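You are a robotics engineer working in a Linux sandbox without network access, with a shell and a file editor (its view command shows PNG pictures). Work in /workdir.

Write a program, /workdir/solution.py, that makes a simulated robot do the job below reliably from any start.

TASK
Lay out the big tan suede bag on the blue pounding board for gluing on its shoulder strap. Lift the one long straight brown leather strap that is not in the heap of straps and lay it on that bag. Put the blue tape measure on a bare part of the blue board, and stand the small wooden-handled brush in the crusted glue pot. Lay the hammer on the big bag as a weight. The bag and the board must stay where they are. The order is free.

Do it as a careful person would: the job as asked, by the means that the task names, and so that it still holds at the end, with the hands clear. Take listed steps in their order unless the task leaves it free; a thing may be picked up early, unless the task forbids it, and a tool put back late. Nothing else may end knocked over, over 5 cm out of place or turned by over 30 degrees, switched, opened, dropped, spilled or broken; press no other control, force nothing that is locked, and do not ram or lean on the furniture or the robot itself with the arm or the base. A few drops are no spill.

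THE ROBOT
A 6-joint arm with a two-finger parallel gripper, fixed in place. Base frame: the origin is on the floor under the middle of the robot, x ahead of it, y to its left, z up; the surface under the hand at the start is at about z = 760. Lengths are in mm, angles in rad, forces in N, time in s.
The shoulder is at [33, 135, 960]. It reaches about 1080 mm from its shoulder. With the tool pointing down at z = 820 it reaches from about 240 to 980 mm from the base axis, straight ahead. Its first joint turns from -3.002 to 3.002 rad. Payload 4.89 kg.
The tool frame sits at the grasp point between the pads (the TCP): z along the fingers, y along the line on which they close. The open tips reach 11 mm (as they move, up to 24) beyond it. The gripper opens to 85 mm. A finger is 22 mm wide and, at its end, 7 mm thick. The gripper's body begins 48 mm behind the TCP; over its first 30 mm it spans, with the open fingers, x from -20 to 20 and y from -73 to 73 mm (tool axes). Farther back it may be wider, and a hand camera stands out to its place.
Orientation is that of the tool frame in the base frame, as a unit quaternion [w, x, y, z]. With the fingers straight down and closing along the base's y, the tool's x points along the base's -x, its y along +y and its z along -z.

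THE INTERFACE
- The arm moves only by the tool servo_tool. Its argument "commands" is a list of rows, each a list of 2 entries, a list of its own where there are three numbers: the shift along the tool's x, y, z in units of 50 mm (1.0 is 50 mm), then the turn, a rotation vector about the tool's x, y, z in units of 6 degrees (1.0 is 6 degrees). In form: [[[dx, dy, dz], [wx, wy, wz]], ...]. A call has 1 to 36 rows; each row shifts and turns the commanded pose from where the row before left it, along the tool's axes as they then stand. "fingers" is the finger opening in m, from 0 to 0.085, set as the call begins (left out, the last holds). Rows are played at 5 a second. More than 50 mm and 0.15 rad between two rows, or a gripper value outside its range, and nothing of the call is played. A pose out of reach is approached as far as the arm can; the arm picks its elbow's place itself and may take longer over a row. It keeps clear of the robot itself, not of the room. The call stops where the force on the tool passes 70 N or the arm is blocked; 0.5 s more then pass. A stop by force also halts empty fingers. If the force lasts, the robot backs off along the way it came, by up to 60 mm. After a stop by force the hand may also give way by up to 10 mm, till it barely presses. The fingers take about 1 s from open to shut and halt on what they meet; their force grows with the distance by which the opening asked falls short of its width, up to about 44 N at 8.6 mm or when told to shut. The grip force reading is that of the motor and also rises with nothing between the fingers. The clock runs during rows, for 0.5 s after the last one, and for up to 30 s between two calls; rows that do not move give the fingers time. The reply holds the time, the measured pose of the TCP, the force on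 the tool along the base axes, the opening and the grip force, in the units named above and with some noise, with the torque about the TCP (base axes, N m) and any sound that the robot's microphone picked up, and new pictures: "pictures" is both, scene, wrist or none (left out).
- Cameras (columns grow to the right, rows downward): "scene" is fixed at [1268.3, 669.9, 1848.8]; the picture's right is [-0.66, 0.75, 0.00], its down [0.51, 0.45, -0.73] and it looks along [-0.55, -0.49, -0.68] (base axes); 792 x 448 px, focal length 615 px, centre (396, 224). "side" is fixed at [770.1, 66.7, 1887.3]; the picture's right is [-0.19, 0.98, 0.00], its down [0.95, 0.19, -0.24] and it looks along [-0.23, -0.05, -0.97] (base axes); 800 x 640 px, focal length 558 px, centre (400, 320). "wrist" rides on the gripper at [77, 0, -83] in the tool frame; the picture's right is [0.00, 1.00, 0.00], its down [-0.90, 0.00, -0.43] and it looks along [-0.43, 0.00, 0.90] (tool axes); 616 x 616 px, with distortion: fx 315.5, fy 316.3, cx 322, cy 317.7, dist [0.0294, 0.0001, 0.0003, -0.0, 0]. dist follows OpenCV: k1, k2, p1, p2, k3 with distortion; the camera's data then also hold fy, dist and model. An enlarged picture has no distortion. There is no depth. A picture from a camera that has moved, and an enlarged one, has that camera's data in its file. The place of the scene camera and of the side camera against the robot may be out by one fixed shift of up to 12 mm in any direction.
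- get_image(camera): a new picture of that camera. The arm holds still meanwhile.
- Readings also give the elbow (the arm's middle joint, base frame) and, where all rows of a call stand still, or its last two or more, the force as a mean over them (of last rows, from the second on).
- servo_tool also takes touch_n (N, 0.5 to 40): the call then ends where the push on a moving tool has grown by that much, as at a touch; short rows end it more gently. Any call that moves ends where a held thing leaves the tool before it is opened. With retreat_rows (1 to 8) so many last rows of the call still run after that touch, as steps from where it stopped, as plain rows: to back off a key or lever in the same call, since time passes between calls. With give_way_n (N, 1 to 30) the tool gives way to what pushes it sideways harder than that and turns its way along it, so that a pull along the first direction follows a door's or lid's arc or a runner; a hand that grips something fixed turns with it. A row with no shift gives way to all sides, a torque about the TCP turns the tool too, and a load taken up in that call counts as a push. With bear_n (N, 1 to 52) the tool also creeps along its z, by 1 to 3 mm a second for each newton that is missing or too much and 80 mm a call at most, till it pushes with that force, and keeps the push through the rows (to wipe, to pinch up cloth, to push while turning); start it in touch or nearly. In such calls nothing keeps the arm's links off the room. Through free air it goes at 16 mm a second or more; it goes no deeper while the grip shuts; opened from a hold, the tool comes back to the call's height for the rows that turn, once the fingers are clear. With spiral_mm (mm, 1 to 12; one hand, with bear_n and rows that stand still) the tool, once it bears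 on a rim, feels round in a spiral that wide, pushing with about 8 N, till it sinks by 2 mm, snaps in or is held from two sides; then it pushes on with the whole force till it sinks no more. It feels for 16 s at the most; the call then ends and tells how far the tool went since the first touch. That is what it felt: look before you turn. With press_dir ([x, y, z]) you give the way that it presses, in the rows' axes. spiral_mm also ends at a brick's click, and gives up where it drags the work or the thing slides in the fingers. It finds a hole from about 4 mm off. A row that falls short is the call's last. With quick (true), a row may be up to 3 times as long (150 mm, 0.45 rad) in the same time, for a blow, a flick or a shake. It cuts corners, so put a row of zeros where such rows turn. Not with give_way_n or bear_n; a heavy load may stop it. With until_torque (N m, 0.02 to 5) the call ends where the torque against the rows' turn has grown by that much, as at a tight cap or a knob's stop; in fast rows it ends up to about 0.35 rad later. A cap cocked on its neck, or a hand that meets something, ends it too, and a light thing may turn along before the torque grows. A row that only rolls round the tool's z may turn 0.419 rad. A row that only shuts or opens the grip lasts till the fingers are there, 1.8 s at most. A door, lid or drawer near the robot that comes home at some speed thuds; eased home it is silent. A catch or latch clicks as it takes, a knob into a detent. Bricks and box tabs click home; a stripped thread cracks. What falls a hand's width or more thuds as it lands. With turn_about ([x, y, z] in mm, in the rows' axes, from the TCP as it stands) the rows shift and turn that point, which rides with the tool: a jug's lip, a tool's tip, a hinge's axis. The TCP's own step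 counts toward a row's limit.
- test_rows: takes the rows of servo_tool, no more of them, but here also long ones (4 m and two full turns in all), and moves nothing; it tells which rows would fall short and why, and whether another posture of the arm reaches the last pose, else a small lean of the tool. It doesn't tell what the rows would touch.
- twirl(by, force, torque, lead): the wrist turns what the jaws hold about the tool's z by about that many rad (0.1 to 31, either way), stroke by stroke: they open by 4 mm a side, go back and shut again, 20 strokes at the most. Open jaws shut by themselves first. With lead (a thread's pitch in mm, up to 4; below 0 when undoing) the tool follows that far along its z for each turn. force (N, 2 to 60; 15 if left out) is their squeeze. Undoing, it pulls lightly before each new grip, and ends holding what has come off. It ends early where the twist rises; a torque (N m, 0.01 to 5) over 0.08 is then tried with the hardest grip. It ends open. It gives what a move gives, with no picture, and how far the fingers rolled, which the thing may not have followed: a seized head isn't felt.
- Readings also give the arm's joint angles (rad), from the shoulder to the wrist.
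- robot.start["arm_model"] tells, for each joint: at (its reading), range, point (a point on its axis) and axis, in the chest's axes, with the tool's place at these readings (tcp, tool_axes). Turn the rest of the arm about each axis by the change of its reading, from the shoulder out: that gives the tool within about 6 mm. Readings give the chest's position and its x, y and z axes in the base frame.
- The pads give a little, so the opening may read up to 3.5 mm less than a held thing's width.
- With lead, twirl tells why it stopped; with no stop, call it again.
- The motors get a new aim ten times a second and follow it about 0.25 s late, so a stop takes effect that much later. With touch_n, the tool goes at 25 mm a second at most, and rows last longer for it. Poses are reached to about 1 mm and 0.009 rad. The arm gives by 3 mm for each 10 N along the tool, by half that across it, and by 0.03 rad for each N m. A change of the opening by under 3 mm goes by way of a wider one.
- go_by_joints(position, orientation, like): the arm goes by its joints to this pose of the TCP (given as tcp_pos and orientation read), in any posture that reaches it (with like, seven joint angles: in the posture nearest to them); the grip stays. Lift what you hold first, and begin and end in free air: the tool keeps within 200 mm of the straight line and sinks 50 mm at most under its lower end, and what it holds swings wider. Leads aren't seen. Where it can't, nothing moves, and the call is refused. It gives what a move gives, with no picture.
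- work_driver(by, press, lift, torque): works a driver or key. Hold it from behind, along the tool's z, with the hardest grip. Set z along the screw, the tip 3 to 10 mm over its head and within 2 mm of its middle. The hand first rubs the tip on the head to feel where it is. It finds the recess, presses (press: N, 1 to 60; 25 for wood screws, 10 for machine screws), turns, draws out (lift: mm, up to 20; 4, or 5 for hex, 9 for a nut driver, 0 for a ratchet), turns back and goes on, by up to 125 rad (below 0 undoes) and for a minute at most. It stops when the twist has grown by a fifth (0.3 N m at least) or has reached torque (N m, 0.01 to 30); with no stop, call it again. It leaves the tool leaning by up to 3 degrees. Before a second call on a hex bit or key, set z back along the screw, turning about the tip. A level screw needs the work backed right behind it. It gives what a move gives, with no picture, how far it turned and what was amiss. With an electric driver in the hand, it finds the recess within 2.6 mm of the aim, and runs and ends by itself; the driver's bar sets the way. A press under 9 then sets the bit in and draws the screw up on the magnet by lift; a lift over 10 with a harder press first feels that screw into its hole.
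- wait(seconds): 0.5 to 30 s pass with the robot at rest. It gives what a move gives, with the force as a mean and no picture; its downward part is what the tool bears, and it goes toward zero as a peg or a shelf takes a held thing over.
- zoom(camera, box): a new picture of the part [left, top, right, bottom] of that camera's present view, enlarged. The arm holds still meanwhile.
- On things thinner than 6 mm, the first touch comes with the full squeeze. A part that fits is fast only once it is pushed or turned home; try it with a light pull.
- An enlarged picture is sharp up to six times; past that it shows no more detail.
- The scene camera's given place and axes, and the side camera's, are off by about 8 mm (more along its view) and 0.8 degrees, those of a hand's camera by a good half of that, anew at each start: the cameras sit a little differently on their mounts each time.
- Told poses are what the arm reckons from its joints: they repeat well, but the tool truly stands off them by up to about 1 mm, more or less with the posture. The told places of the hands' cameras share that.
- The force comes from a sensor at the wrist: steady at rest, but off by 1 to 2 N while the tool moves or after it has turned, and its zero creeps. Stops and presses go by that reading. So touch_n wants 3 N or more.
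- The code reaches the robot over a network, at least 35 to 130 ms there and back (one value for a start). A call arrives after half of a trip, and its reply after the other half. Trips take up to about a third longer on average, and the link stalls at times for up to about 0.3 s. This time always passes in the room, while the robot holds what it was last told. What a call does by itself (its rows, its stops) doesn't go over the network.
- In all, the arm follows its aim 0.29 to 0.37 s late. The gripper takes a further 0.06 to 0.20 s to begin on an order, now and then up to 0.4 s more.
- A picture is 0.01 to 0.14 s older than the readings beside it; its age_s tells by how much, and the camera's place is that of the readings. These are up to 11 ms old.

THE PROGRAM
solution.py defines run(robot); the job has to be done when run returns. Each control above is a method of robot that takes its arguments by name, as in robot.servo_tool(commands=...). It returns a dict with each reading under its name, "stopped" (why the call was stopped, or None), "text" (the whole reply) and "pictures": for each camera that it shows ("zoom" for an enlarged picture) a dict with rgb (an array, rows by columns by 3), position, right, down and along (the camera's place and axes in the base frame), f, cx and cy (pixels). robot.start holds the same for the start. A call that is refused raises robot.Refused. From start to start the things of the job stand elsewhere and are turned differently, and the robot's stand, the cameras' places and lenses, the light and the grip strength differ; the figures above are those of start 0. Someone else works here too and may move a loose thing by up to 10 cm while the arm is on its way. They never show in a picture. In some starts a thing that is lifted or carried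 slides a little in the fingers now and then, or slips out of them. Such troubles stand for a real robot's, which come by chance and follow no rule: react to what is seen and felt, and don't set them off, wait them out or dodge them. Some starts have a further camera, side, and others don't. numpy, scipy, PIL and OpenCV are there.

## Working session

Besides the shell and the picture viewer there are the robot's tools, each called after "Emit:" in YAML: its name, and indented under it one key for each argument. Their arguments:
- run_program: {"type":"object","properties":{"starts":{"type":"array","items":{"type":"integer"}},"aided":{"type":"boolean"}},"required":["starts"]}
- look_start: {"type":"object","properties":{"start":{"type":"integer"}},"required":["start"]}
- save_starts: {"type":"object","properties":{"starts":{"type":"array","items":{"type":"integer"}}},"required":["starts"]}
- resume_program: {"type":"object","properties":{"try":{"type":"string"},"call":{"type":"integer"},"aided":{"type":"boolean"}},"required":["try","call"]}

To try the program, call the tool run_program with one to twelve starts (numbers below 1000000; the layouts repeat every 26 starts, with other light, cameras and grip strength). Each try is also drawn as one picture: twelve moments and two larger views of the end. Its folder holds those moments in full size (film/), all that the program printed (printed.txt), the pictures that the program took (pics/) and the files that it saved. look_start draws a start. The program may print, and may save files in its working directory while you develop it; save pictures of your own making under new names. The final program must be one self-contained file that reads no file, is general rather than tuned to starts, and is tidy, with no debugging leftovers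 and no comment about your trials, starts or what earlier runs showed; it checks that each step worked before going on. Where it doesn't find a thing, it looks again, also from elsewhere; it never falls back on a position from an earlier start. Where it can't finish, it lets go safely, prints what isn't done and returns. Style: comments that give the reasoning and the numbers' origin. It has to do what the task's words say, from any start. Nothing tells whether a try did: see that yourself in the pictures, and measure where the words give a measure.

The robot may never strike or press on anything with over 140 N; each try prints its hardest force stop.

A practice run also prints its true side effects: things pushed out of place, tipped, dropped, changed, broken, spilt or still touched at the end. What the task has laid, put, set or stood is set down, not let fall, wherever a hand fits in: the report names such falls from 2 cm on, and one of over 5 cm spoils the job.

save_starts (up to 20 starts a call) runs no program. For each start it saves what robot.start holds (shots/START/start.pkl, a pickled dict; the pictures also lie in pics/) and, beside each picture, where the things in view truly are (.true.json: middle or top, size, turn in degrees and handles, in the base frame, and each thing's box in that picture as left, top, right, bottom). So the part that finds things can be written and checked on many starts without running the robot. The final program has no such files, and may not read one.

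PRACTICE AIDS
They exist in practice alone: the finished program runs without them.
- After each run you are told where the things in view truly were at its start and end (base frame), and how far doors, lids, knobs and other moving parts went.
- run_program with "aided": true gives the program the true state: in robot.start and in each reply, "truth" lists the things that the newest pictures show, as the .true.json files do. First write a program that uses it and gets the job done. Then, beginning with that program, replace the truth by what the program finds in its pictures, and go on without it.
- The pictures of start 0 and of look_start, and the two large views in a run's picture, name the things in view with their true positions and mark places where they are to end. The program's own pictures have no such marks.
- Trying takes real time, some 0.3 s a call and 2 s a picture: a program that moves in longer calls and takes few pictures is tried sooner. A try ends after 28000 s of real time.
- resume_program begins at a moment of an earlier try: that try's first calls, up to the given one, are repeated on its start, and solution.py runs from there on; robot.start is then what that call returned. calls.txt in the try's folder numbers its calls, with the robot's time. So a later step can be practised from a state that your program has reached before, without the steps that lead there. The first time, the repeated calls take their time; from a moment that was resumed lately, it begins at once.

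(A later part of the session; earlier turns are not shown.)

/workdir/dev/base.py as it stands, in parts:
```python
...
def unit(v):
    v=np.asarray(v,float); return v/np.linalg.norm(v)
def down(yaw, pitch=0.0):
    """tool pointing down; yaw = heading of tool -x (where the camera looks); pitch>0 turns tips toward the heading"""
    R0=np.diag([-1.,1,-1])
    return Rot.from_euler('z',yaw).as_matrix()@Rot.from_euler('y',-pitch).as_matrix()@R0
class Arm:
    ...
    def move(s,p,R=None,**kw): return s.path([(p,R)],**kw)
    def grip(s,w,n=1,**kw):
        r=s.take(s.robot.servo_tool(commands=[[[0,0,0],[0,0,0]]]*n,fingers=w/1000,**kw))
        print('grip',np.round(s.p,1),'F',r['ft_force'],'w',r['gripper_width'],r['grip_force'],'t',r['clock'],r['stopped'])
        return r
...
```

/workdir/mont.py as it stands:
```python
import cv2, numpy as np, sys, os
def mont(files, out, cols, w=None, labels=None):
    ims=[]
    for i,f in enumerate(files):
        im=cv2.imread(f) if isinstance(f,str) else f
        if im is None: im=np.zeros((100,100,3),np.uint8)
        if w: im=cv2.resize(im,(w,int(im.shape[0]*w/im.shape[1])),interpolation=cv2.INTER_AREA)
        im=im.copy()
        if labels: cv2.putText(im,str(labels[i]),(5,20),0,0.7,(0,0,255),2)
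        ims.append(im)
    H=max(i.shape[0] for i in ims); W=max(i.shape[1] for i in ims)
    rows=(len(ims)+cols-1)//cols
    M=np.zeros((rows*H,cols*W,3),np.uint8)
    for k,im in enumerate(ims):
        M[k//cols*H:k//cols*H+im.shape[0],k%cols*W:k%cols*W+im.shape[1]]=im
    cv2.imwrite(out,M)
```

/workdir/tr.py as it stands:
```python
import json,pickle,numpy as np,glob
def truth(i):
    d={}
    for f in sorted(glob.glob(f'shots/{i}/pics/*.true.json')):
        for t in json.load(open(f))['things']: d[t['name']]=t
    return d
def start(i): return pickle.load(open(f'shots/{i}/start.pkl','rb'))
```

Emit:
run_program:
  starts: [3]
  aided: true

```text
start 3: the program ran to its end; ended at 18 s after 13 calls; force stops 0; side effects: strap is still touched; picture: runs/004_start3/film.png
truly, at the start (base frame, mm): long shoulder strap middle [400.0, -51.0, 761.0], its own corners [[379.0, 269.0, 761.0], [395.0, -371.0, 761.0], [421.0, -370.0, 761.0], [405.0, 269.0, 761.0]], 100% lying open; suede shoulder bag middle [754.0, 312.0, 788.0]; tape measure middle [516.0, -143.0, 793.0], turned 91.0 degrees; pounding board top [825.0, 235.0, 770.0], turned -87.0 degrees; glue brush middle [310.0, -195.0, 763.0], turned -101.0 degrees; crusted glue pot middle [405.0, -466.0, 801.0], turned 100.0 degrees; cobbler's hammer middle [685.0, -308.0, 774.0], turned -90.0 degrees; blue pounding board middle [825.0, 235.0, 765.0], turned -87.0 degrees
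truly, at the end (base frame, mm): long shoulder strap middle [401.0, -50.0, 1000.0], its own corners [[394.0, 62.0, 849.0], [386.0, -161.0, 849.0], [412.0, -163.0, 850.0], [420.0, 61.0, 850.0]], 36% lying open; suede shoulder bag middle [754.0, 312.0, 788.0]; tape measure middle [516.0, -143.0, 793.0], turned 91.0 degrees; pounding board top [825.0, 235.0, 770.0], turned -87.0 degrees; glue brush middle [310.0, -195.0, 763.0], turned -101.0 degrees; crusted glue pot middle [405.0, -466.0, 801.0], turned 100.0 degrees; cobbler's hammer middle [685.0, -308.0, 774.0], turned -90.0 degrees
e force on the tool changed by as much as was asked; the commanded pose now lies on the row's line, as far along as the tool got
move [399.4 -51.2 783.7] want [400.  -50.8 783.9] F [0.3, 0.0, 0.0] Tq [0.01, 0.08, 0.0] w 45.4 0.0 t 7.9 None
grip [399.5 -51.2 784.1] F [0.6, -0.3, 0.5] w 3.2 41.5 t 9.7 None
clock: 9.7
tcp_pos: [399.5, -51.2, 784.1]
orientation: [-0.001, 0.717, -0.697, 0.001]
ft_force: [0.6, -0.3, 0.5]
mean force: [-0.07, 0.05, 0.67]
torque: [0.05, 0.05, -0.01]
gripper_width: 3.2
grip_force: 41.5
joint angles: [-0.552, 0.12, 0.0, 2.59, 2.714, 1.569, -2.15]
elbow: [107.0, -21.2, 1382.0]
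joints allow a turn about the tool's z of: [5.061, -0.873]
chest position: [0.1, -0.1, 960.1]
chest axes: [[1.0, 0.0, 0.0], [0.0, 1.0, 0.0], [0.0, 0.0, 1.0]]
move [399.6 -50.  831.3] want [400.  -50.8 831.9] F [0.5, 0.0, -0.8] Tq [0.0, 0.07, -0.02] w 3.2 41.3 t 11.4 None
{'name': 'long shoulder strap', 'centre': [400.0, -50.0, 777.0], 'corners': [[419.0, -356.0, 761.0], [406.0, 257.0, 761.0], [380.0, 256.0, 761.0], [393.0, -356.0, 761.0]], 'top_z': 821.0, 'own_corners': [[380.0, 256.0, 761.0], [393.0, -356.0, 761.0], [419.0, -356.0, 761.0], [406.0, 257.0, 761.0]], 'lies_open': 1.0}
move [400.7 -50.5 932. ] want [400.  -50.8 931.9] F [0.1, 0.1, -1.2] Tq [0.0, -0.01, -0.04] w 3.2 42.0 t 13.5 None
{'name': 'long shoulder strap', 'centre': [401.0, -50.0, 826.0], 'corners': [[411.0, -292.0, 761.0], [415.0, 193.0, 761.0], [389.0, 192.0, 761.0], [385.0, -293.0, 761.0]], 'top_z': 922.0, 'own_corners': [[389.0, 192.0, 761.0], [385.0, -293.0, 761.0], [411.0, -292.0, 761.0], [415.0, 193.0, 761.0]], 'lies_open': 0.8}
move [ 400.7  -50.7 1031.8] want [ 400.   -50.8 1031.9] F [0.4, 0.3, -0.9] Tq [-0.04, 0.05, -0.03] w 3.2 41.9 t 15.6 None
{'name': 'long shoulder strap', 'centre': [401.0, -51.0, 901.0], 'corners': [[416.0, -192.0, 761.0], [414.0, 91.0, 761.0], [388.0, 91.0, 761.0], [390.0, -192.0, 761.0]], 'top_z': 1021.0, 'own_corners': [[388.0, 91.0, 761.0], [390.0, -192.0, 761.0], [416.0, -192.0, 761.0], [414.0, 91.0, 761.0]], 'lies_open': 0.49}
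move [ 399.7  -50.5 1132.5] want [ 400.   -50.8 1131.9] F [0.5, 0.0, -1.5] Tq [0.01, 0.05, -0.04] w 3.2 42.4 t 17.6 None
{'name': 'long shoulder strap', 'centre': [402.0, -50.0, 997.0], 'corners': [[421.0, 39.0, 845.0], [395.0, 41.0, 844.0], [387.0, -137.0, 844.0], [413.0, -139.0, 844.0]], 'top_z': 1122.0, 'own_corners': [[395.0, 41.0, 844.0], [387.0, -137.0, 844.0], [413.0, -139.0, 844.0], [421.0, 39.0, 845.0]], 'lies_open': 0.29}
```

```bash
cd /workdir; head -c 1800 runs/004_start3/printed.txt; cat > pm.py <<'E'
import sys,glob
from mont import *
run=sys.argv[1]; pat=sys.argv[2] if len(sys.argv)>2 else ''
cols=int(sys.argv[3]) if len(sys.argv)>3 else 4; w=int(sys.argv[4]) if len(sys.argv)>4 else 400
lo=int(sys.argv[5]) if len(sys.argv)>5 else 1; hi=int(sys.argv[6]) if len(sys.argv)>6 else 9999
d=glob.glob(f'runs/{run}*')[0]
f=[x for x in sorted(glob.glob(d+'/pics/*.png')) if any(p in x.split('/')[-1] for p in pat.split(',')) and lo<=int(x.split('/')[-1][:3])<=hi]
mont(f,'v/a.png',cols,w,[x.split('/')[-1][:-4] for x in f])
print(len(f))
E
python3 pm.py 004 wrist,zoom 4 400
```

```text
move [399.8 -50.2 900.4] want [400.  -50.8 900. ] F [-4.3, 0.2, 2.1] Tq [0.02, -0.59, 0.02] w 45.4 0.0 t 3.2 None
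move [400.6 -51.1 800.2] want [400.  -50.8 800. ] F [-4.7, -0.1, 1.7] Tq [0.06, -0.66, 0.03] w 45.4 0.0 t 4.5 None
move [401.1 -51.4 781.9] want [400.  -50.8 770. ] F [0.4, -0.2, 0.7] Tq [0.05, 0.05, -0.02] w 45.4 0.1 t 6.9 stopped in row 9: the force on the tool changed by as much as was asked; the commanded pose now lies on the row's line, as far along as the tool got
clock: 6.9
tcp_pos: [401.1, -51.4, 781.9]
orientation: [-0.001, 0.714, -0.7, 0.001]
ft_force: [0.4, -0.2, 0.7]
torque: [0.05, 0.05, -0.02]
gripper_width: 45.4
grip_force: 0.1
joint angles: [-0.55, 0.133, 0.0, 2.587, 2.723, 1.569, -2.14]
elbow: [112.0, -23.8, 1381.0]
joints allow a turn about the tool's z of: [5.061, -0.873]
chest position: [0.1, -0.1, 960.1]
chest axes: [[1.0, 0.0, 0.0], [0.0, 1.0, 0.0], [0.0, 0.0, 1.0]]
stopped in row 9: the force on the tool changed by as much as was asked; the commanded pose now lies on the row's line, as far along as the tool got
move [399.4 -51.2 783.7] want [400.  -50.8 783.9] F [0.3, 0.0, 0.0] Tq [0.01, 0.08, 0.0] w 45.4 0.0 t 7.9 None
grip [399.5 -51.2 784.1] F [0.6, -0.3, 0.5] w 3.2 41.5 t 9.7 None
clock: 9.7
tcp_pos: [399.5, -51.2, 784.1]
orientation: [-0.001, 0.717, -0.697, 0.001]
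ft_force: [0.6, -0.3, 0.5]
mean force: [-0.07, 0.05, 0.67]
torque: [0.05, 0.05, -0.01]
gripper_width: 3.2
grip_force: 41.5
joint angles: [-0.552, 0.12, 0.0, 2.59, 2.714, 1.569, -2.15]
elbow: [107.0, -21.2, 1382.0]
joints allow a turn about the tool's z of: [5.061, -0.873]
chest position: [0.1, -0.1, 960.1]
chest axes: [[1.0, 0.0, 0.0], [0.0, 1.0, 0.0], [0.0, 0.0, 1.0]]
move [399.6 -50.  831.3] want [400.  -50.8 831.9] F [0.5, 0.0, -0.8] Tq [0.0, 0.07, -0.02] w 3.2 41.3 t 11
```

View /workdir/v/a.png

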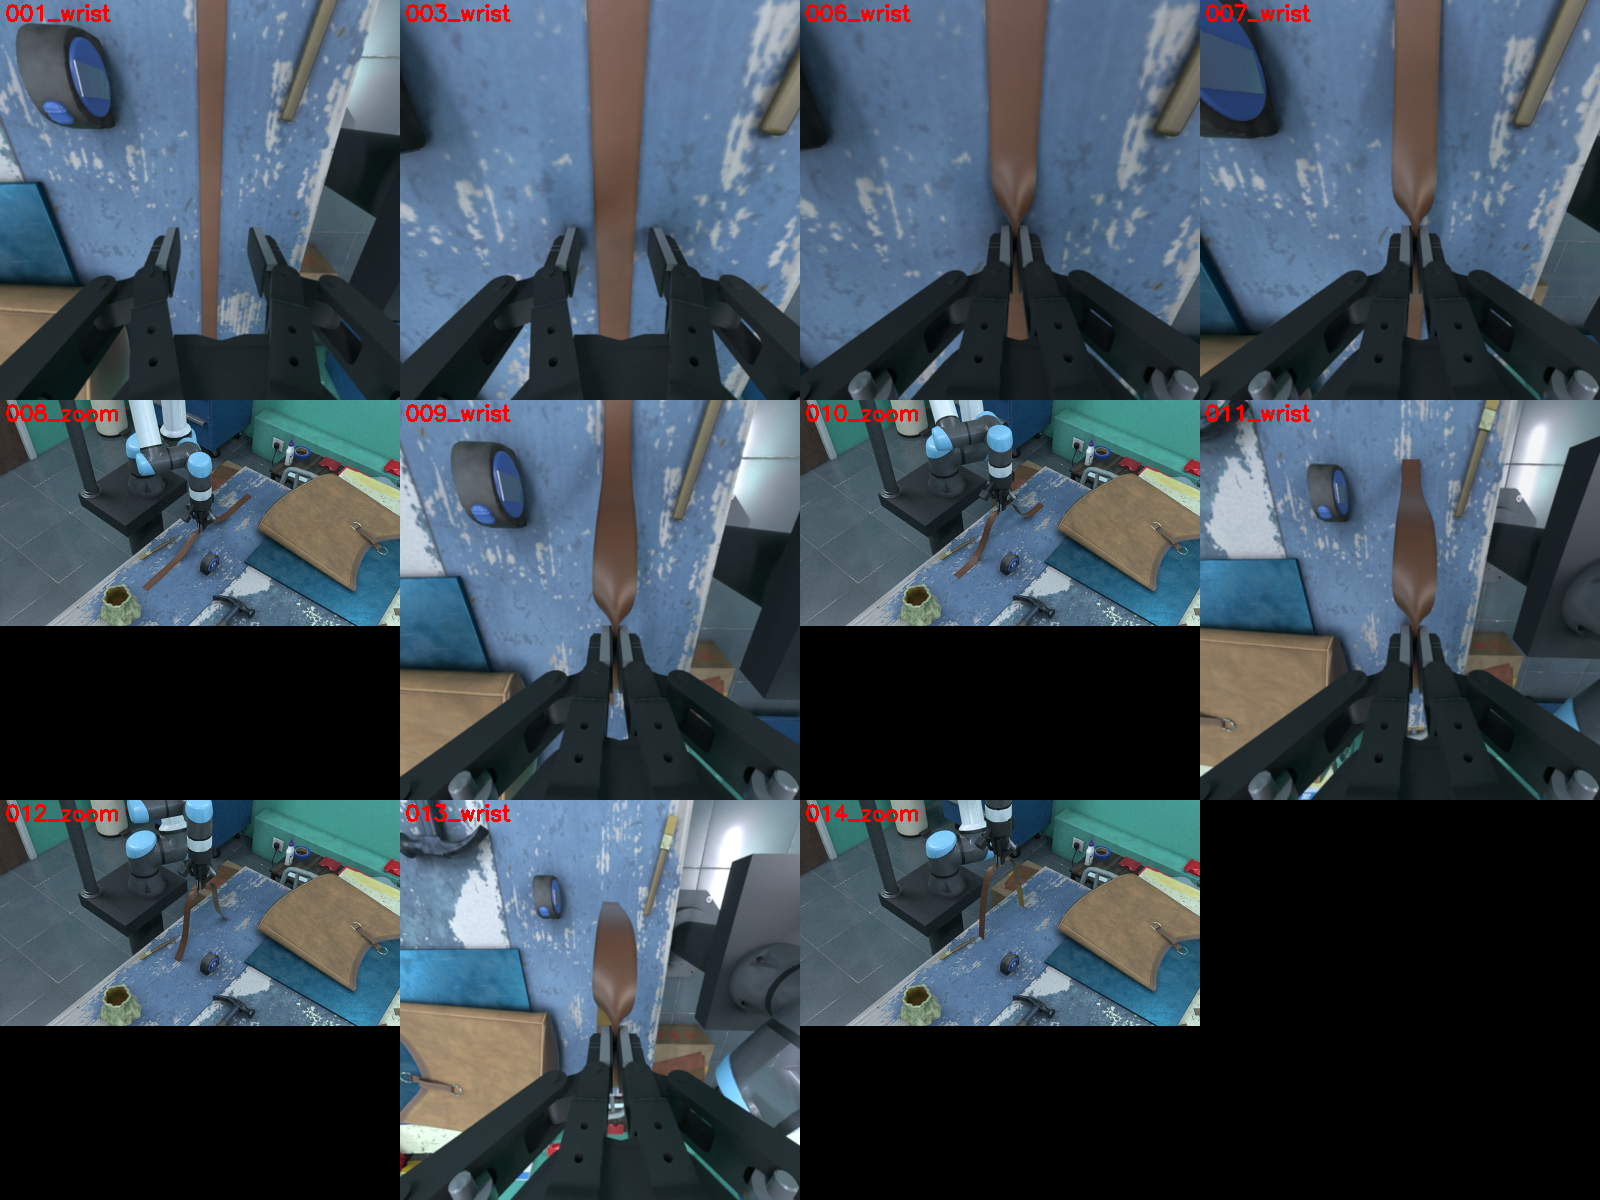

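```bash
cd /workdir; cat >> dev/base.py <<'E'
class Kin:
    def __init__(s,start):
        m=start['arm_model']; s.idx=[i for i,a in enumerate(m['axis']) if any(a)]
        C=np.array(start['chest axes'],float).T; o=np.array(start['chest position'],float)
        s.at=np.array(m['at'])[s.idx]; s.rng=np.array(m['range'])[s.idx]
        s.pt=np.array(m['point'])[s.idx]@C.T+o; s.ax=np.array([unit(a) for a in np.array(m['axis'])[s.idx]])@C.T
        s.tcp=C@m['tcp']+o; s.axes=Rot.from_matrix(C@np.array(m['tool_axes']).T).as_matrix()
    def fk(s,q):
        R=np.eye(3); t=np.zeros(3); P=[];A=[]
        for E,p,a in zip(Rot.from_rotvec(s.ax*(q-s.at)[:,None]).as_matrix(),s.pt,s.ax):
            P.append(R@p+t); A.append(R@a)
            t=t+R@(p-E@p); R=R@E
        return R@s.tcp+t,R@s.axes,np.array(P),np.array(A)
    def ik(s,p,R,q):
        q=np.array(q,float)
        for i in range(60):
            t,Q,P,A=s.fk(q)
            e=np.r_[p-t,200*Rot.from_matrix(R@Q.T).as_rotvec()]
            if np.linalg.norm(e)<0.5: return q
            J=np.r_[np.cross(A,t-P).T,200*A.T]
            d=J.T@np.linalg.solve(J@J.T+100*np.eye(6),e)
            q=np.clip(q+d*min(1,0.4/np.abs(d).max()),s.rng[:,0],s.rng[:,1])
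        return None
E
cat > t1.py <<'E'
exec(open('dev/base.py').read())
from tr import *
s=start(3); K=Kin(s)
q=np.array([-0.552, 0.12, 0.0, 2.59, 2.714, 1.569, -2.15])[K.idx]
print(K.fk(q)[0], K.fk(q)[2].round())
for pitch in (-45,-25,0,15,30,45,60,80):
    out=[]
    for z in (783,820,900,1000,1100,1200,1300,1400):
        q=K.at; rr=[]
        for sg in (-1,1):
            q=K.at; last=None
            for r in np.arange(560,1300 if sg>0 else 100,sg*10):
                q=K.ik(np.array([60+r,135,z]),down(0,math.radians(pitch)),q)
                if q is None: break
                last=r
            rr.append(last and int(last))
        out.append((z,*rr))
    print(pitch,out)
E
python3 t1.py
cat > ortho.py <<'E'
import numpy as np, cv2
def project(c,P):
    v=P-c['position']; z=v@c['along']; x=(v@c['right'])/z; y=(v@c['down'])/z
    if 'dist' in c:
        k1,k2,p1,p2,k3=c['dist']; r2=x*x+y*y; k=1+r2*(k1+r2*(k2+r2*k3))
        x,y=x*k+2*p1*x*y+p2*(r2+2*x*x), y*k+p1*(r2+2*y*y)+2*p2*x*y
    return c['cx']+c['f']*x, c['cy']+c.get('fy',c['f'])*y, z
def ortho(c,x0,x1,y0,y1,z,res):
    X,Y=np.meshgrid(np.arange(x0,x1,res),np.arange(y0,y1,res),indexing='ij')
    u,v,d=project(c,np.stack([X,Y,np.full_like(X,z)],-1).astype(float))
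    return cv2.remap(c['rgb'],u.astype(np.float32),v.astype(np.float32),cv2.INTER_LINEAR)
E
python3 -c "
from ortho import *; from tr import *
s=start(9)
im=ortho(s['pictures']['side'],200,1100,-600,700,785,1.0)[...,::-1].copy()
t=truth(9)
for c in t['suede shoulder bag']['corners']: cv2.circle(im,(int(c[1]+600),int(c[0]-200)),4,(0,0,255),-1)
cv2.imwrite('v/a.png',im)
"
```

```text
[399.65692321 -51.3213418  784.27899663] [[ 6.000e+01 -0.000e+00  9.600e+02]
 [ 1.320e+02  1.170e+02  9.600e+02]
 [ 1.070e+02 -2.100e+01  1.382e+03]
 [ 2.470e+02 -1.070e+02  1.026e+03]
 [ 3.130e+02  1.000e+00  1.026e+03]
 [ 3.990e+02 -5.100e+01  9.260e+02]]
-45 [(783, 110, 710), (820, 110, 710), (900, 110, 690), (1000, 110, 660), (1100, 110, 620), (1200, None, None), (1300, None, None), (1400, None, None)]
-25 [(783, 110, 800), (820, 110, 790), (900, 110, 780), (1000, 110, 740), (1100, 110, 700), (1200, 110, 630), (1300, None, None), (1400, None, None)]
0 [(783, 200, 910), (820, 160, 910), (900, 110, 890), (1000, 110, 860), (1100, 110, 820), (1200, 110, 760), (1300, 110, 670), (1400, None, None)]
15 [(783, 280, 970), (820, 260, 970), (900, 110, 960), (1000, 110, 930), (1100, 110, 890), (1200, 110, 840), (1300, 110, 760), (1400, 110, 650)]
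30 [(783, 330, 1020), (820, 330, 1020), (900, 280, 1010), (1000, 110, 1000), (1100, 110, 960), (1200, 110, 920), (1300, 110, 850), (1400, 110, 760)]
45 [(783, 340, 1050), (820, 360, 1050), (900, 360, 1050), (1000, 110, 1040), (1100, 110, 1020), (1200, 110, 980), (1300, 110, 930), (1400, 110, 850)]
60 [(783, 430, 1060), (820, 410, 1070), (900, 380, 1070), (1000, 360, 1070), (1100, 110, 1050), (1200, 110, 1020), (1300, 110, 980), (1400, 110, 920)]
80 [(783, None, None), (820, 550, 1040), (900, 500, 1060), (1000, 390, 1070), (1100, 340, 1060), (1200, 110, 1050), (1300, 110, 1020), (1400, 110, 970)]
```

View /workdir/v/a.png

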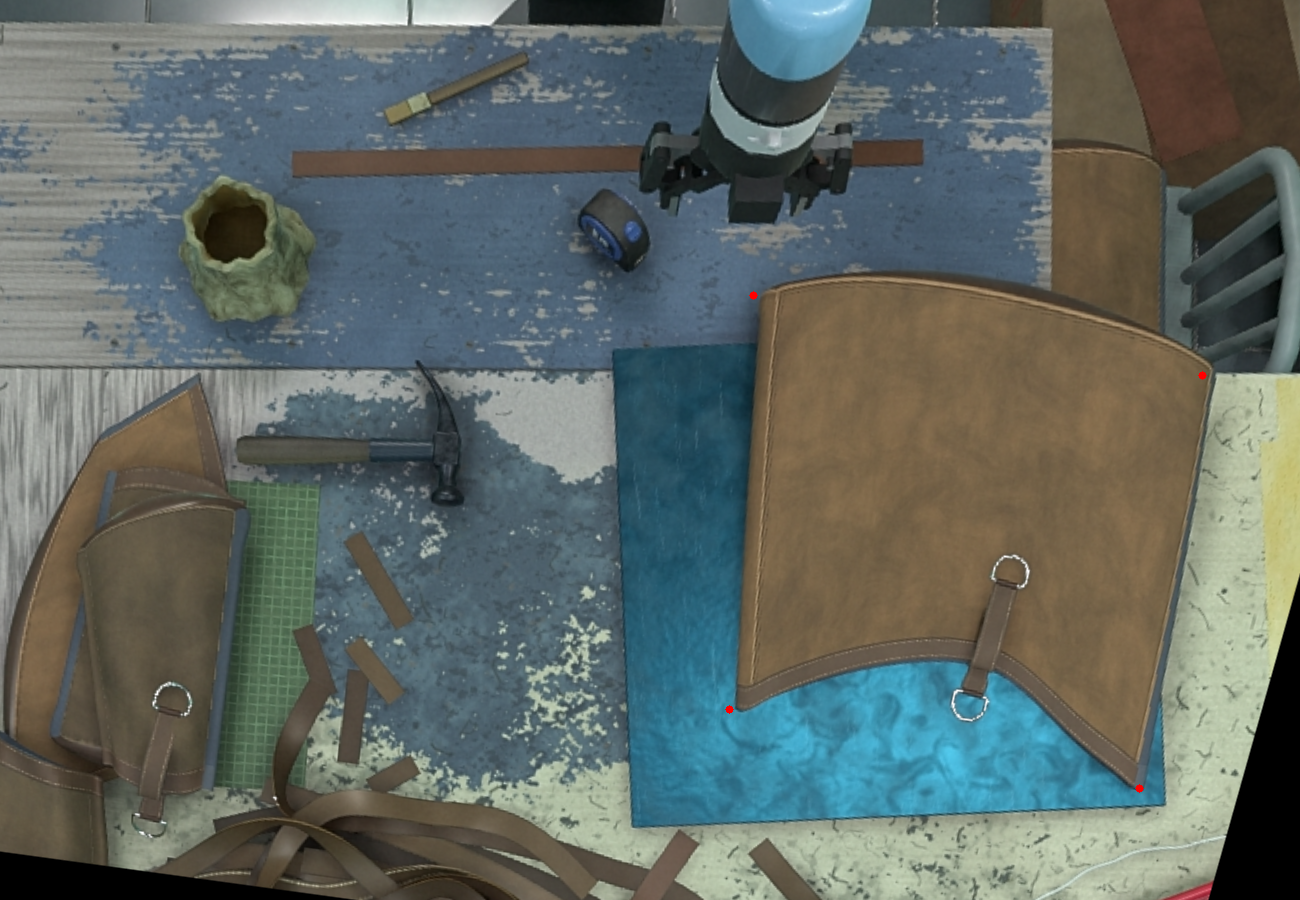

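```bash
cd /workdir; cat > dev/e3.py <<'E'
def run(robot):
    a=Arm(robot); T=a.T
    st=int(os.getcwd().split('start')[-1].split('_')[0]); var=st//26
    c=np.array(T['long shoulder strap']['own_corners']); A=(c[0]+c[3])/2; B=(c[1]+c[2])/2
    if A[1]<B[1]: A,B=B,A
    S=[320,200,150][var%3]
    d=unit(A-B); m=A-S*d; yaw=math.atan2(d[1],d[0])
    bc=np.array(T['suede shoulder bag']['corners']); P0=bc[2]; P1=bc[0]; e=unit((P1-P0)*[1,1,0]); mid=(P0+P1)/2; y2=math.atan2(e[1],e[0])
    R=down(yaw)
    a.move([m[0],m[1],900],R,fingers=0.045)
    a.move([m[0],m[1],795],R,hold=3)
    a.move([m[0],m[1],770],R,touch_n=4,step=3)
    z=a.p[2]
    a.move([m[0],m[1],z+2],R)
    a.grip(0)
    L=640-S
    def show():
        a.grip(0,3,pictures='both'); t=a.T['long shoulder strap']; print('   ',t['centre'],t['own_corners'],t['lies_open'])
    def at(s,z):
        p=mid+e*s; return [p[0],p[1],z]
    if S==320:
        a.move([m[0],m[1],1180],R,step=30); 
        a.move(at(0,1180),down(y2),step=25,turn=0.08); show()
        for z in (1080,1020,960,900,850):
            a.move(at(0,z),step=15); show()
        a.move(at(0,790),step=5,touch_n=3); show()
    else:
        pit=math.radians(25)
        q=m-d*100
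        a.move([q[0],q[1],860+L],R,step=30); show()
        a.move(at(-320+20,860+L),down(y2,pit),step=25,turn=0.08); show()
        for s,z in ((-290,800+L),(-200,700+L),(-100,600+L),(L-320-30,900),(L-320,830)):
            a.move(at(s,z),step=15); show()
        a.move(at(L-320,790),step=5,touch_n=3); show()
    a.grip(45,5); a.move(a.p+[0,0,100]); a.move([700,250,1100],down(0,-0.3),pictures='both',fingers=0.085)
E
cat dev/base.py dev/e3.py > solution.py
```

```text
(no output)
```

Emit:
run_program:
  starts: [3,29,55]
  aided: true

```text
start 3: the program ran to its end; ended at 46 s after 23 calls; force stops 0; side effects: none; picture: runs/005_start3/film.png
truly, at the start (base frame, mm): long shoulder strap middle [400.0, -51.0, 761.0], its own corners [[379.0, 269.0, 761.0], [395.0, -371.0, 761.0], [421.0, -370.0, 761.0], [405.0, 269.0, 761.0]], 100% lying open; suede shoulder bag middle [754.0, 312.0, 788.0]; tape measure middle [516.0, -143.0, 793.0], turned 91.0 degrees; pounding board top [825.0, 235.0, 770.0], turned -87.0 degrees; glue brush middle [310.0, -195.0, 763.0], turned -101.0 degrees; crusted glue pot middle [405.0, -466.0, 801.0], turned 100.0 degrees; cobbler's hammer middle [685.0, -308.0, 774.0], turned -90.0 degrees; blue pounding board middle [825.0, 235.0, 765.0], turned -87.0 degrees
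truly, at the end (base frame, mm): long shoulder strap middle [854.0, 336.0, 806.0], its own corners [[841.0, 358.0, 785.0], [728.0, 275.0, 791.0], [746.0, 256.0, 792.0], [855.0, 336.0, 784.0]], 85% lying open; suede shoulder bag middle [754.0, 312.0, 788.0]; tape measure middle [516.0, -143.0, 793.0], turned 91.0 degrees; pounding board top [825.0, 235.0, 770.0], turned -87.0 degrees; glue brush middle [310.0, -195.0, 763.0], turned -101.0 degrees; crusted glue pot middle [405.0, -466.0, 801.0], turned 100.0 degrees; cobbler's hammer middle [685.0, -308.0, 774.0], turned -90.0 degrees; front D-ring middle [819.0, 353.0, 784.0], turned 73.0 degrees; blue pounding board middle [825.0, 235.0, 765.0], turned -87.0 degrees; back D-ring middle [955.0, 314.0, 772.0], turned -106.0 degrees
rip [ 789.4  296.8 1181.3] F [2.5, 0.2, -1.6] w 3.2 41.5 t 20.0 None
    [792.0, 297.0, 1048.0] [[861.0, 344.0, 896.0], [718.0, 269.0, 894.0], [733.0, 248.0, 894.0], [877.0, 324.0, 898.0]] 0.26
move [ 791.4  295.9 1080.4] want [ 791.5  296.  1080. ] F [2.6, -0.3, -0.8] Tq [0.04, 0.37, 0.05] w 3.2 41.7 t 22.2 None
grip [ 791.5  295.9 1080.3] F [2.9, -0.3, -1.6] w 3.2 41.2 t 23.6 None
    [795.0, 288.0, 949.0] [[879.0, 318.0, 796.0], [722.0, 270.0, 798.0], [738.0, 249.0, 798.0], [894.0, 298.0, 800.0]] 0.29
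move [ 791.7  295.8 1019.8] want [ 791.5  296.  1020. ] F [2.9, -0.3, -1.3] Tq [0.03, 0.42, 0.07] w 3.2 41.9 t 25.4 None
grip [ 791.6  295.8 1019.8] F [2.7, 0.0, -0.9] w 3.2 41.9 t 26.7 None
    [792.0, 298.0, 905.0] [[842.0, 356.0, 783.0], [726.0, 276.0, 792.0], [744.0, 257.0, 793.0], [857.0, 335.0, 781.0]] 0.49
move [791.4 295.7 960.5] want [791.5 296.  960. ] F [2.7, 0.1, -1.3] Tq [-0.04, 0.39, 0.06] w 3.2 41.9 t 28.3 None
grip [791.5 295.8 960.8] F [3.0, 0.0, -1.5] w 3.2 41.5 t 29.6 None
    [791.0, 298.0, 868.0] [[842.0, 356.0, 782.0], [728.0, 276.0, 791.0], [746.0, 257.0, 794.0], [857.0, 335.0, 783.0]] 0.57
move [791.2 296.7 899.5] want [791.5 296.  900. ] F [2.1, -0.7, -0.9] Tq [0.07, 0.31, 0.05] w 3.2 41.7 t 31.4 None
grip [791.3 296.7 899.7] F [2.4, -0.5, -0.8] w 3.2 41.7 t 32.8 None
    [793.0, 298.0, 839.0] [[842.0, 356.0, 783.0], [728.0, 275.0, 791.0], [746.0, 257.0, 794.0], [857.0, 335.0, 783.0]] 0.65
move [792.1 295.7 849.7] want [791.5 296.  850. ] F [2.9, 0.0, -1.1] Tq [-0.02, 0.41, 0.07] w 3.2 42.4 t 34.4 None
grip [792.  295.7 849.7] F [2.9, -0.5, -1.2] w 3.2 41.6 t 35.7 None
    [795.0, 298.0, 819.0] [[842.0, 356.0, 785.0], [728.0, 275.0, 791.0], [746.0, 257.0, 794.0], [857.0, 335.0, 783.0]] 0.67
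move [791.5 296.6 798.4] want [791.5 296.  790. ] F [-0.9, -0.2, 1.4] Tq [0.04, -0.07, 0.06] w 3.2 42.1 t 38.9 stopped in row 12: the force on the tool changed by as much as was asked; the commanded pose now lies on the row's line, as far along as the tool got
grip [791.5 296.6 798.4] F [-0.4, -0.3, 1.6] w 3.2 41.7 t 40.2 None
    [795.0, 300.0, 798.0] [[841.0, 356.0, 778.0], [727.0, 275.0, 782.0], [745.0, 256.0, 781.0], [856.0, 335.0, 778.0]] 0.63
grip [791.7 296.  797.9] F [-0.1, -0.3, 0.5] w 44.6 0.0 t 42.6 None
move [791.4 297.2 897.7] want [791.7 296.  897.9] F [-0.3, -0.4, -0.4] Tq [0.05, -0.02, -0.03] w 44.6 0.1 t 44.1 None
move [ 700.6  250.1 1100.6] want [ 700  250 1100] F [1.0, 0.4, -0.8] Tq [-0.09, 0.16, -0.05] w 85.0 0.1 t 46.2 None

start 29: the program ran to its end; ended at 48 s after 24 calls; force stops 0; side effects: none; picture: runs/005_start29/film.png
truly, at the start (base frame, mm): long shoulder strap middle [400.0, -51.0, 761.0], its own corners [[379.0, 269.0, 761.0], [395.0, -371.0, 761.0], [421.0, -370.0, 761.0], [405.0, 269.0, 761.0]], 100% lying open; suede shoulder bag middle [754.0, 312.0, 788.0]; tape measure middle [516.0, -143.0, 793.0], turned 91.0 degrees; pounding board top [825.0, 235.0, 770.0], turned -87.0 degrees; glue brush middle [310.0, -195.0, 763.0], turned -101.0 degrees; crusted glue pot middle [405.0, -466.0, 801.0], turned 100.0 degrees; cobbler's hammer middle [685.0, -308.0, 774.0], turned -90.0 degrees; blue pounding board middle [825.0, 235.0, 765.0], turned -87.0 degrees
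truly, at the end (base frame, mm): long shoulder strap middle [816.0, 285.0, 794.0], its own corners [[1066.0, 480.0, 774.0], [566.0, 93.0, 806.0], [584.0, 74.0, 801.0], [1079.0, 458.0, 768.0]], 100% lying open; suede shoulder bag middle [754.0, 312.0, 788.0]; tape measure middle [516.0, -143.0, 793.0], turned 91.0 degrees; pounding board top [825.0, 235.0, 770.0], turned -87.0 degrees; glue brush middle [310.0, -195.0, 763.0], turned -101.0 degrees; crusted glue pot middle [405.0, -466.0, 801.0], turned 100.0 degrees; cobbler's hammer middle [685.0, -308.0, 774.0], turned -90.0 degrees; front D-ring middle [819.0, 353.0, 785.0], turned 73.0 degrees; blue pounding board middle [825.0, 235.0, 765.0], turned -87.0 degrees; back D-ring middle [955.0, 314.0, 772.0], turned -106.0 degrees
3.2 32.6 t 18.2 None
grip [ 554.4  112.2 1299.3] F [3.7, 0.4, -1.9] w 3.2 32.9 t 19.4 None
    [547.0, 110.0, 1140.0] [[648.0, 187.0, 1167.0], [495.0, 108.0, 876.0], [512.0, 89.0, 875.0], [660.0, 164.0, 1166.0]] 0.29
move [ 562.9  116.2 1239.7] want [ 563.2  117.2 1240. ] F [4.1, 0.0, -2.1] Tq [0.05, 0.49, 0.17] w 3.2 32.8 t 21.1 None
grip [ 563.   116.1 1239.9] F [3.8, 0.2, -2.2] w 3.2 33.2 t 22.4 None
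    [564.0, 108.0, 1081.0] [[664.0, 186.0, 1109.0], [530.0, 94.0, 815.0], [547.0, 74.0, 816.0], [675.0, 162.0, 1108.0]] 0.28
move [ 634.   172.8 1140.7] want [ 634.   172.7 1140. ] F [3.8, 0.2, -1.9] Tq [0.04, 0.46, 0.17] w 3.2 32.2 t 25.1 None
grip [ 633.9  172.7 1140.8] F [3.8, 0.1, -1.6] w 3.2 32.9 t 26.3 None
    [619.0, 155.0, 986.0] [[729.0, 248.0, 1009.0], [498.0, 75.0, 761.0], [515.0, 56.0, 761.0], [741.0, 225.0, 1008.0]] 0.49
move [ 714.2  234.1 1039.3] want [ 712.8  234.4 1040. ] F [4.0, 0.1, -1.8] Tq [0.05, 0.48, 0.18] w 3.2 33.1 t 29.0 None
grip [ 714.1  233.8 1039.3] F [3.7, -0.3, -1.8] w 3.2 32.8 t 30.2 None
    [674.0, 201.0, 911.0] [[815.0, 307.0, 909.0], [491.0, 72.0, 766.0], [509.0, 54.0, 761.0], [827.0, 283.0, 908.0]] 0.68
move [862.3 350.7 899.3] want [862.4 351.5 900. ] F [3.8, 0.0, -1.8] Tq [0.06, 0.46, 0.17] w 3.2 32.5 t 34.1 None
grip [862.1 350.7 899.5] F [3.9, 0.0, -1.8] w 3.2 32.9 t 35.4 None
    [787.0, 272.0, 834.0] [[948.0, 402.0, 779.0], [553.0, 91.0, 797.0], [570.0, 72.0, 791.0], [963.0, 380.0, 780.0]] 0.9
move [885.5 369.6 829.3] want [886. 370. 830.] F [3.8, 0.1, -1.5] Tq [0.03, 0.46, 0.16] w 3.2 32.6 t 37.3 None
grip [885.4 369.4 829.4] F [3.7, 0.1, -1.7] w 3.2 32.9 t 38.5 None
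    [806.0, 286.0, 805.0] [[948.0, 402.0, 778.0], [570.0, 96.0, 812.0], [587.0, 78.0, 807.0], [966.0, 383.0, 774.0]] 0.97
move [886.4 370.4 803.5] want [886. 370. 790.] F [1.1, 0.7, 2.2] Tq [-0.01, 0.05, 0.05] w 3.2 32.6 t 40.6 stopped in row 8: the force on the tool changed by as much as was asked; the commanded pose now lies on the row's line, as far along as the tool got
grip [886.4 370.3 803.7] F [0.7, 1.1, 2.0] w 3.2 32.3 t 41.9 None
    [805.0, 285.0, 798.0] [[948.0, 402.0, 777.0], [568.0, 94.0, 810.0], [585.0, 76.0, 805.0], [966.0, 383.0, 773.0]] 0.99
grip [886.3 370.2 803. ] F [-0.2, -0.1, 0.1] w 45.6 0.0 t 44.2 None
move [885.9 370.2 903.1] want [886.3 370.2 903. ] F [0.1, 0.0, -0.1] Tq [0.0, 0.01, 0.0] w 45.6 0.2 t 45.5 None
move [ 699.2  251.1 1100. ] want [ 700  250 1100] F [0.5, -0.7, -0.7] Tq [0.21, 0.21, -0.12] w 85.2 0.1 t 47.8 None

start 55: the program ran to its end; ended at 51 s after 24 calls; force stops 0; side effects: none; picture: runs/005_start55/film.png
truly, at the start (base frame, mm): long shoulder strap middle [400.0, -51.0, 761.0], its own corners [[379.0, 269.0, 761.0], [395.0, -371.0, 761.0], [421.0, -370.0, 761.0], [405.0, 269.0, 761.0]], 100% lying open; suede shoulder bag middle [754.0, 312.0, 788.0]; tape measure middle [516.0, -143.0, 793.0], turned 91.0 degrees; pounding board top [825.0, 235.0, 770.0], turned -87.0 degrees; glue brush middle [310.0, -195.0, 763.0], turned -101.0 degrees; crusted glue pot middle [405.0, -466.0, 801.0], turned 100.0 degrees; cobbler's hammer middle [685.0, -308.0, 774.0], turned -90.0 degrees
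truly, at the end (base frame, mm): long shoulder strap middle [795.0, 313.0, 798.0], its own corners [[1050.0, 503.0, 783.0], [526.0, 150.0, 840.0], [539.0, 128.0, 834.0], [1065.0, 482.0, 780.0]], 100% lying open; suede shoulder bag middle [754.0, 312.0, 788.0]; tape measure middle [516.0, -143.0, 793.0], turned 91.0 degrees; pounding board top [825.0, 235.0, 770.0], turned -87.0 degrees; glue brush middle [310.0, -195.0, 763.0], turned -101.0 degrees; crusted glue pot middle [405.0, -466.0, 801.0], turned 100.0 degrees; cobbler's hammer middle [685.0, -308.0, 774.0], turned -90.0 degrees; front D-ring middle [819.0, 353.0, 784.0], turned 73.0 degrees; blue pounding board middle [825.0, 235.0, 765.0], turned -87.0 degrees; back D-ring middle [955.0, 314.0, 772.0], turned -106.0 degrees
4 1348.8] F [-0.5, -0.5, -0.2] w 3.2 32.8 t 20.7 None
    [538.0, 110.0, 1164.0] [[662.0, 202.0, 1304.0], [492.0, 112.0, 871.0], [504.0, 89.0, 870.0], [676.0, 180.0, 1303.0]] 0.32
move [ 562.7  117.9 1290.2] want [ 563.2  117.2 1290. ] F [0.1, -0.9, 0.1] Tq [0.11, 0.08, 0.01] w 3.2 32.8 t 22.3 None
grip [ 562.9  117.7 1290.2] F [-0.1, -0.8, 0.0] w 3.2 33.1 t 23.6 None
    [554.0, 113.0, 1105.0] [[669.0, 208.0, 1245.0], [529.0, 112.0, 811.0], [541.0, 89.0, 811.0], [683.0, 186.0, 1244.0]] 0.29
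move [ 634.8  172.8 1189.9] want [ 634.   172.7 1190. ] F [-0.2, -0.6, -0.4] Tq [0.09, 0.03, -0.02] w 3.2 33.0 t 26.2 None
grip [ 634.8  172.8 1189.9] F [-0.1, -0.7, -0.5] w 3.2 33.0 t 27.5 None
    [594.0, 161.0, 1012.0] [[741.0, 262.0, 1144.0], [561.0, 86.0, 761.0], [539.0, 72.0, 762.0], [756.0, 241.0, 1143.0]] 0.55
move [ 713.2  234.2 1091. ] want [ 712.8  234.4 1090. ] F [-0.6, -0.5, -0.4] Tq [0.07, -0.03, -0.04] w 3.2 32.4 t 30.2 None
grip [ 713.2  233.9 1091. ] F [-0.6, -0.8, -0.1] w 3.2 33.2 t 31.6 None
    [636.0, 208.0, 938.0] [[821.0, 323.0, 1045.0], [568.0, 81.0, 761.0], [545.0, 69.0, 766.0], [835.0, 301.0, 1045.0]] 0.74
move [902.  382.2 900.3] want [901.7 382.3 900. ] F [-0.5, -0.8, 0.3] Tq [0.1, 0.03, -0.02] w 3.2 32.7 t 36.5 None
grip [901.8 382.2 900.4] F [-0.3, -0.8, 0.4] w 3.2 33.3 t 37.9 None
    [785.0, 307.0, 835.0] [[1007.0, 474.0, 855.0], [528.0, 151.0, 840.0], [541.0, 129.0, 835.0], [1022.0, 452.0, 854.0]] 1.0
move [926.1 401.7 830.5] want [925.4 400.8 830. ] F [-0.4, -0.6, 0.3] Tq [0.04, 0.04, -0.04] w 3.2 32.8 t 39.8 None
grip [926.4 401.2 830.4] F [-0.2, -0.5, 0.1] w 3.2 33.2 t 41.1 None
    [797.0, 315.0, 806.0] [[1033.0, 491.0, 785.0], [533.0, 153.0, 841.0], [546.0, 131.0, 835.0], [1047.0, 470.0, 784.0]] 1.0
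move [925.9 401.1 806.8] want [925.4 400.8 790. ] F [1.3, 0.5, 2.6] Tq [0.02, 0.11, 0.05] w 3.2 32.2 t 43.3 stopped in row 8: the force on the tool changed by as much as was asked; the commanded pose now lies on the row's line, as far along as the tool got
grip [925.8 401.  806.8] F [1.2, 0.6, 2.4] w 3.2 32.8 t 44.6 None
    [795.0, 313.0, 799.0] [[1040.0, 495.0, 780.0], [529.0, 151.0, 841.0], [542.0, 129.0, 835.0], [1054.0, 474.0, 779.0]] 1.0
grip [925.5 400.9 806.7] F [0.0, -0.7, 0.2] w 44.8 0.0 t 47.0 None
move [925.4 400.1 906.5] want [925.5 400.9 906.7] F [-0.3, -0.5, -0.4] Tq [0.1, -0.03, -0.02] w 44.8 0.1 t 48.3 None
move [ 699.4  249.7 1098.4] want [ 700  250 1100] F [0.2, -3.0, 0.3] Tq [0.42, 0.0, -0.17] w 84.8 0.0 t 50.6 None
```

View /workdir/runs/005_start55/film.png

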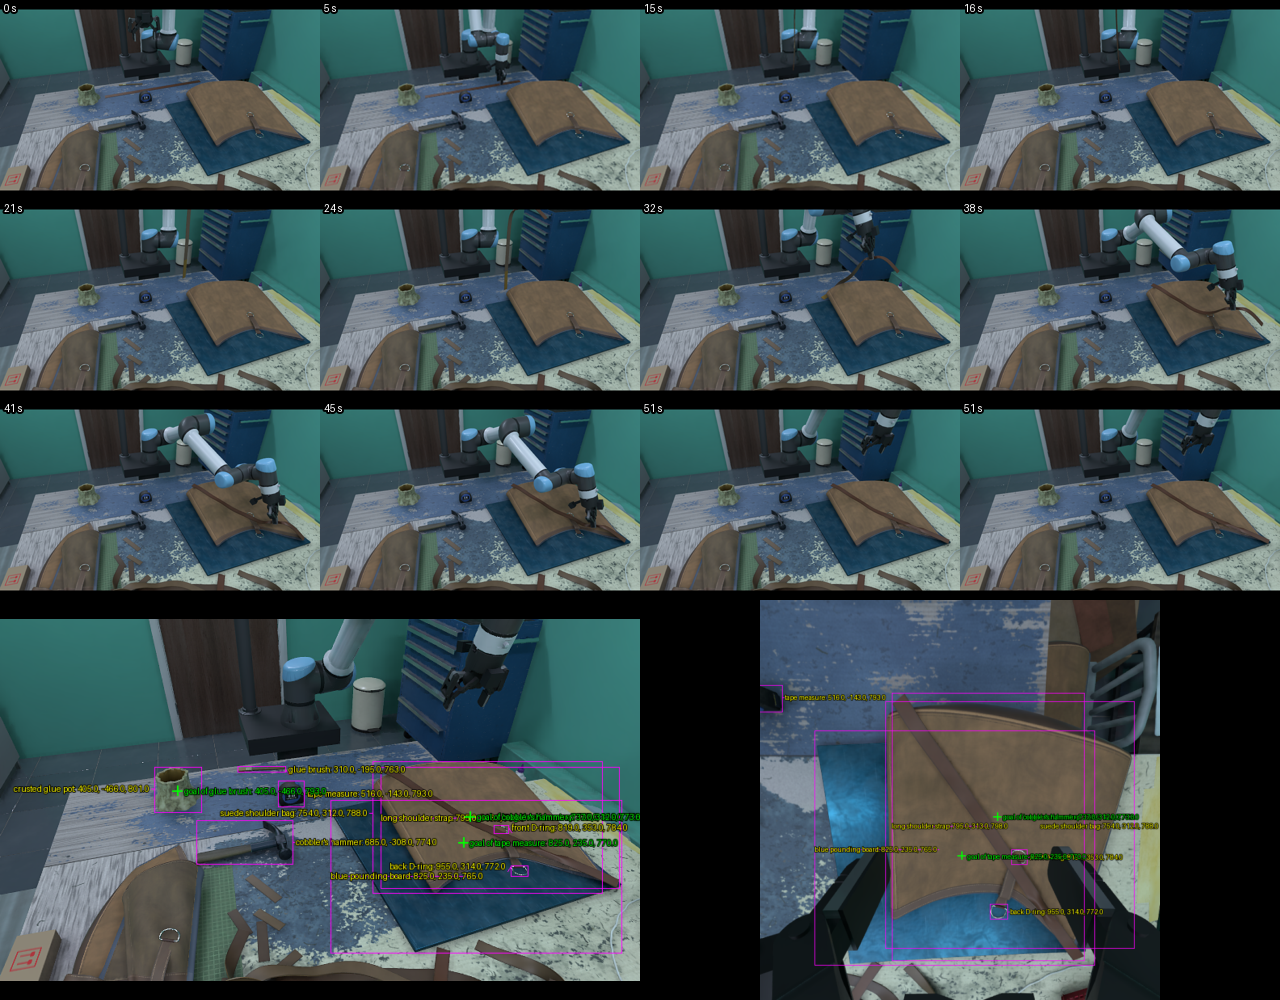

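```bash
cd /workdir; python3 -c "
from mont import *
import glob
f=[]
for s in (3,29,55):
    w=sorted(glob.glob(f'runs/005_start{s}/pics/*wrist.png')); f+=[w[-4],w[-3],w[-2],w[-1]]
mont(f,'v/a.png',4,400)
"
```

```text
(no output)
```

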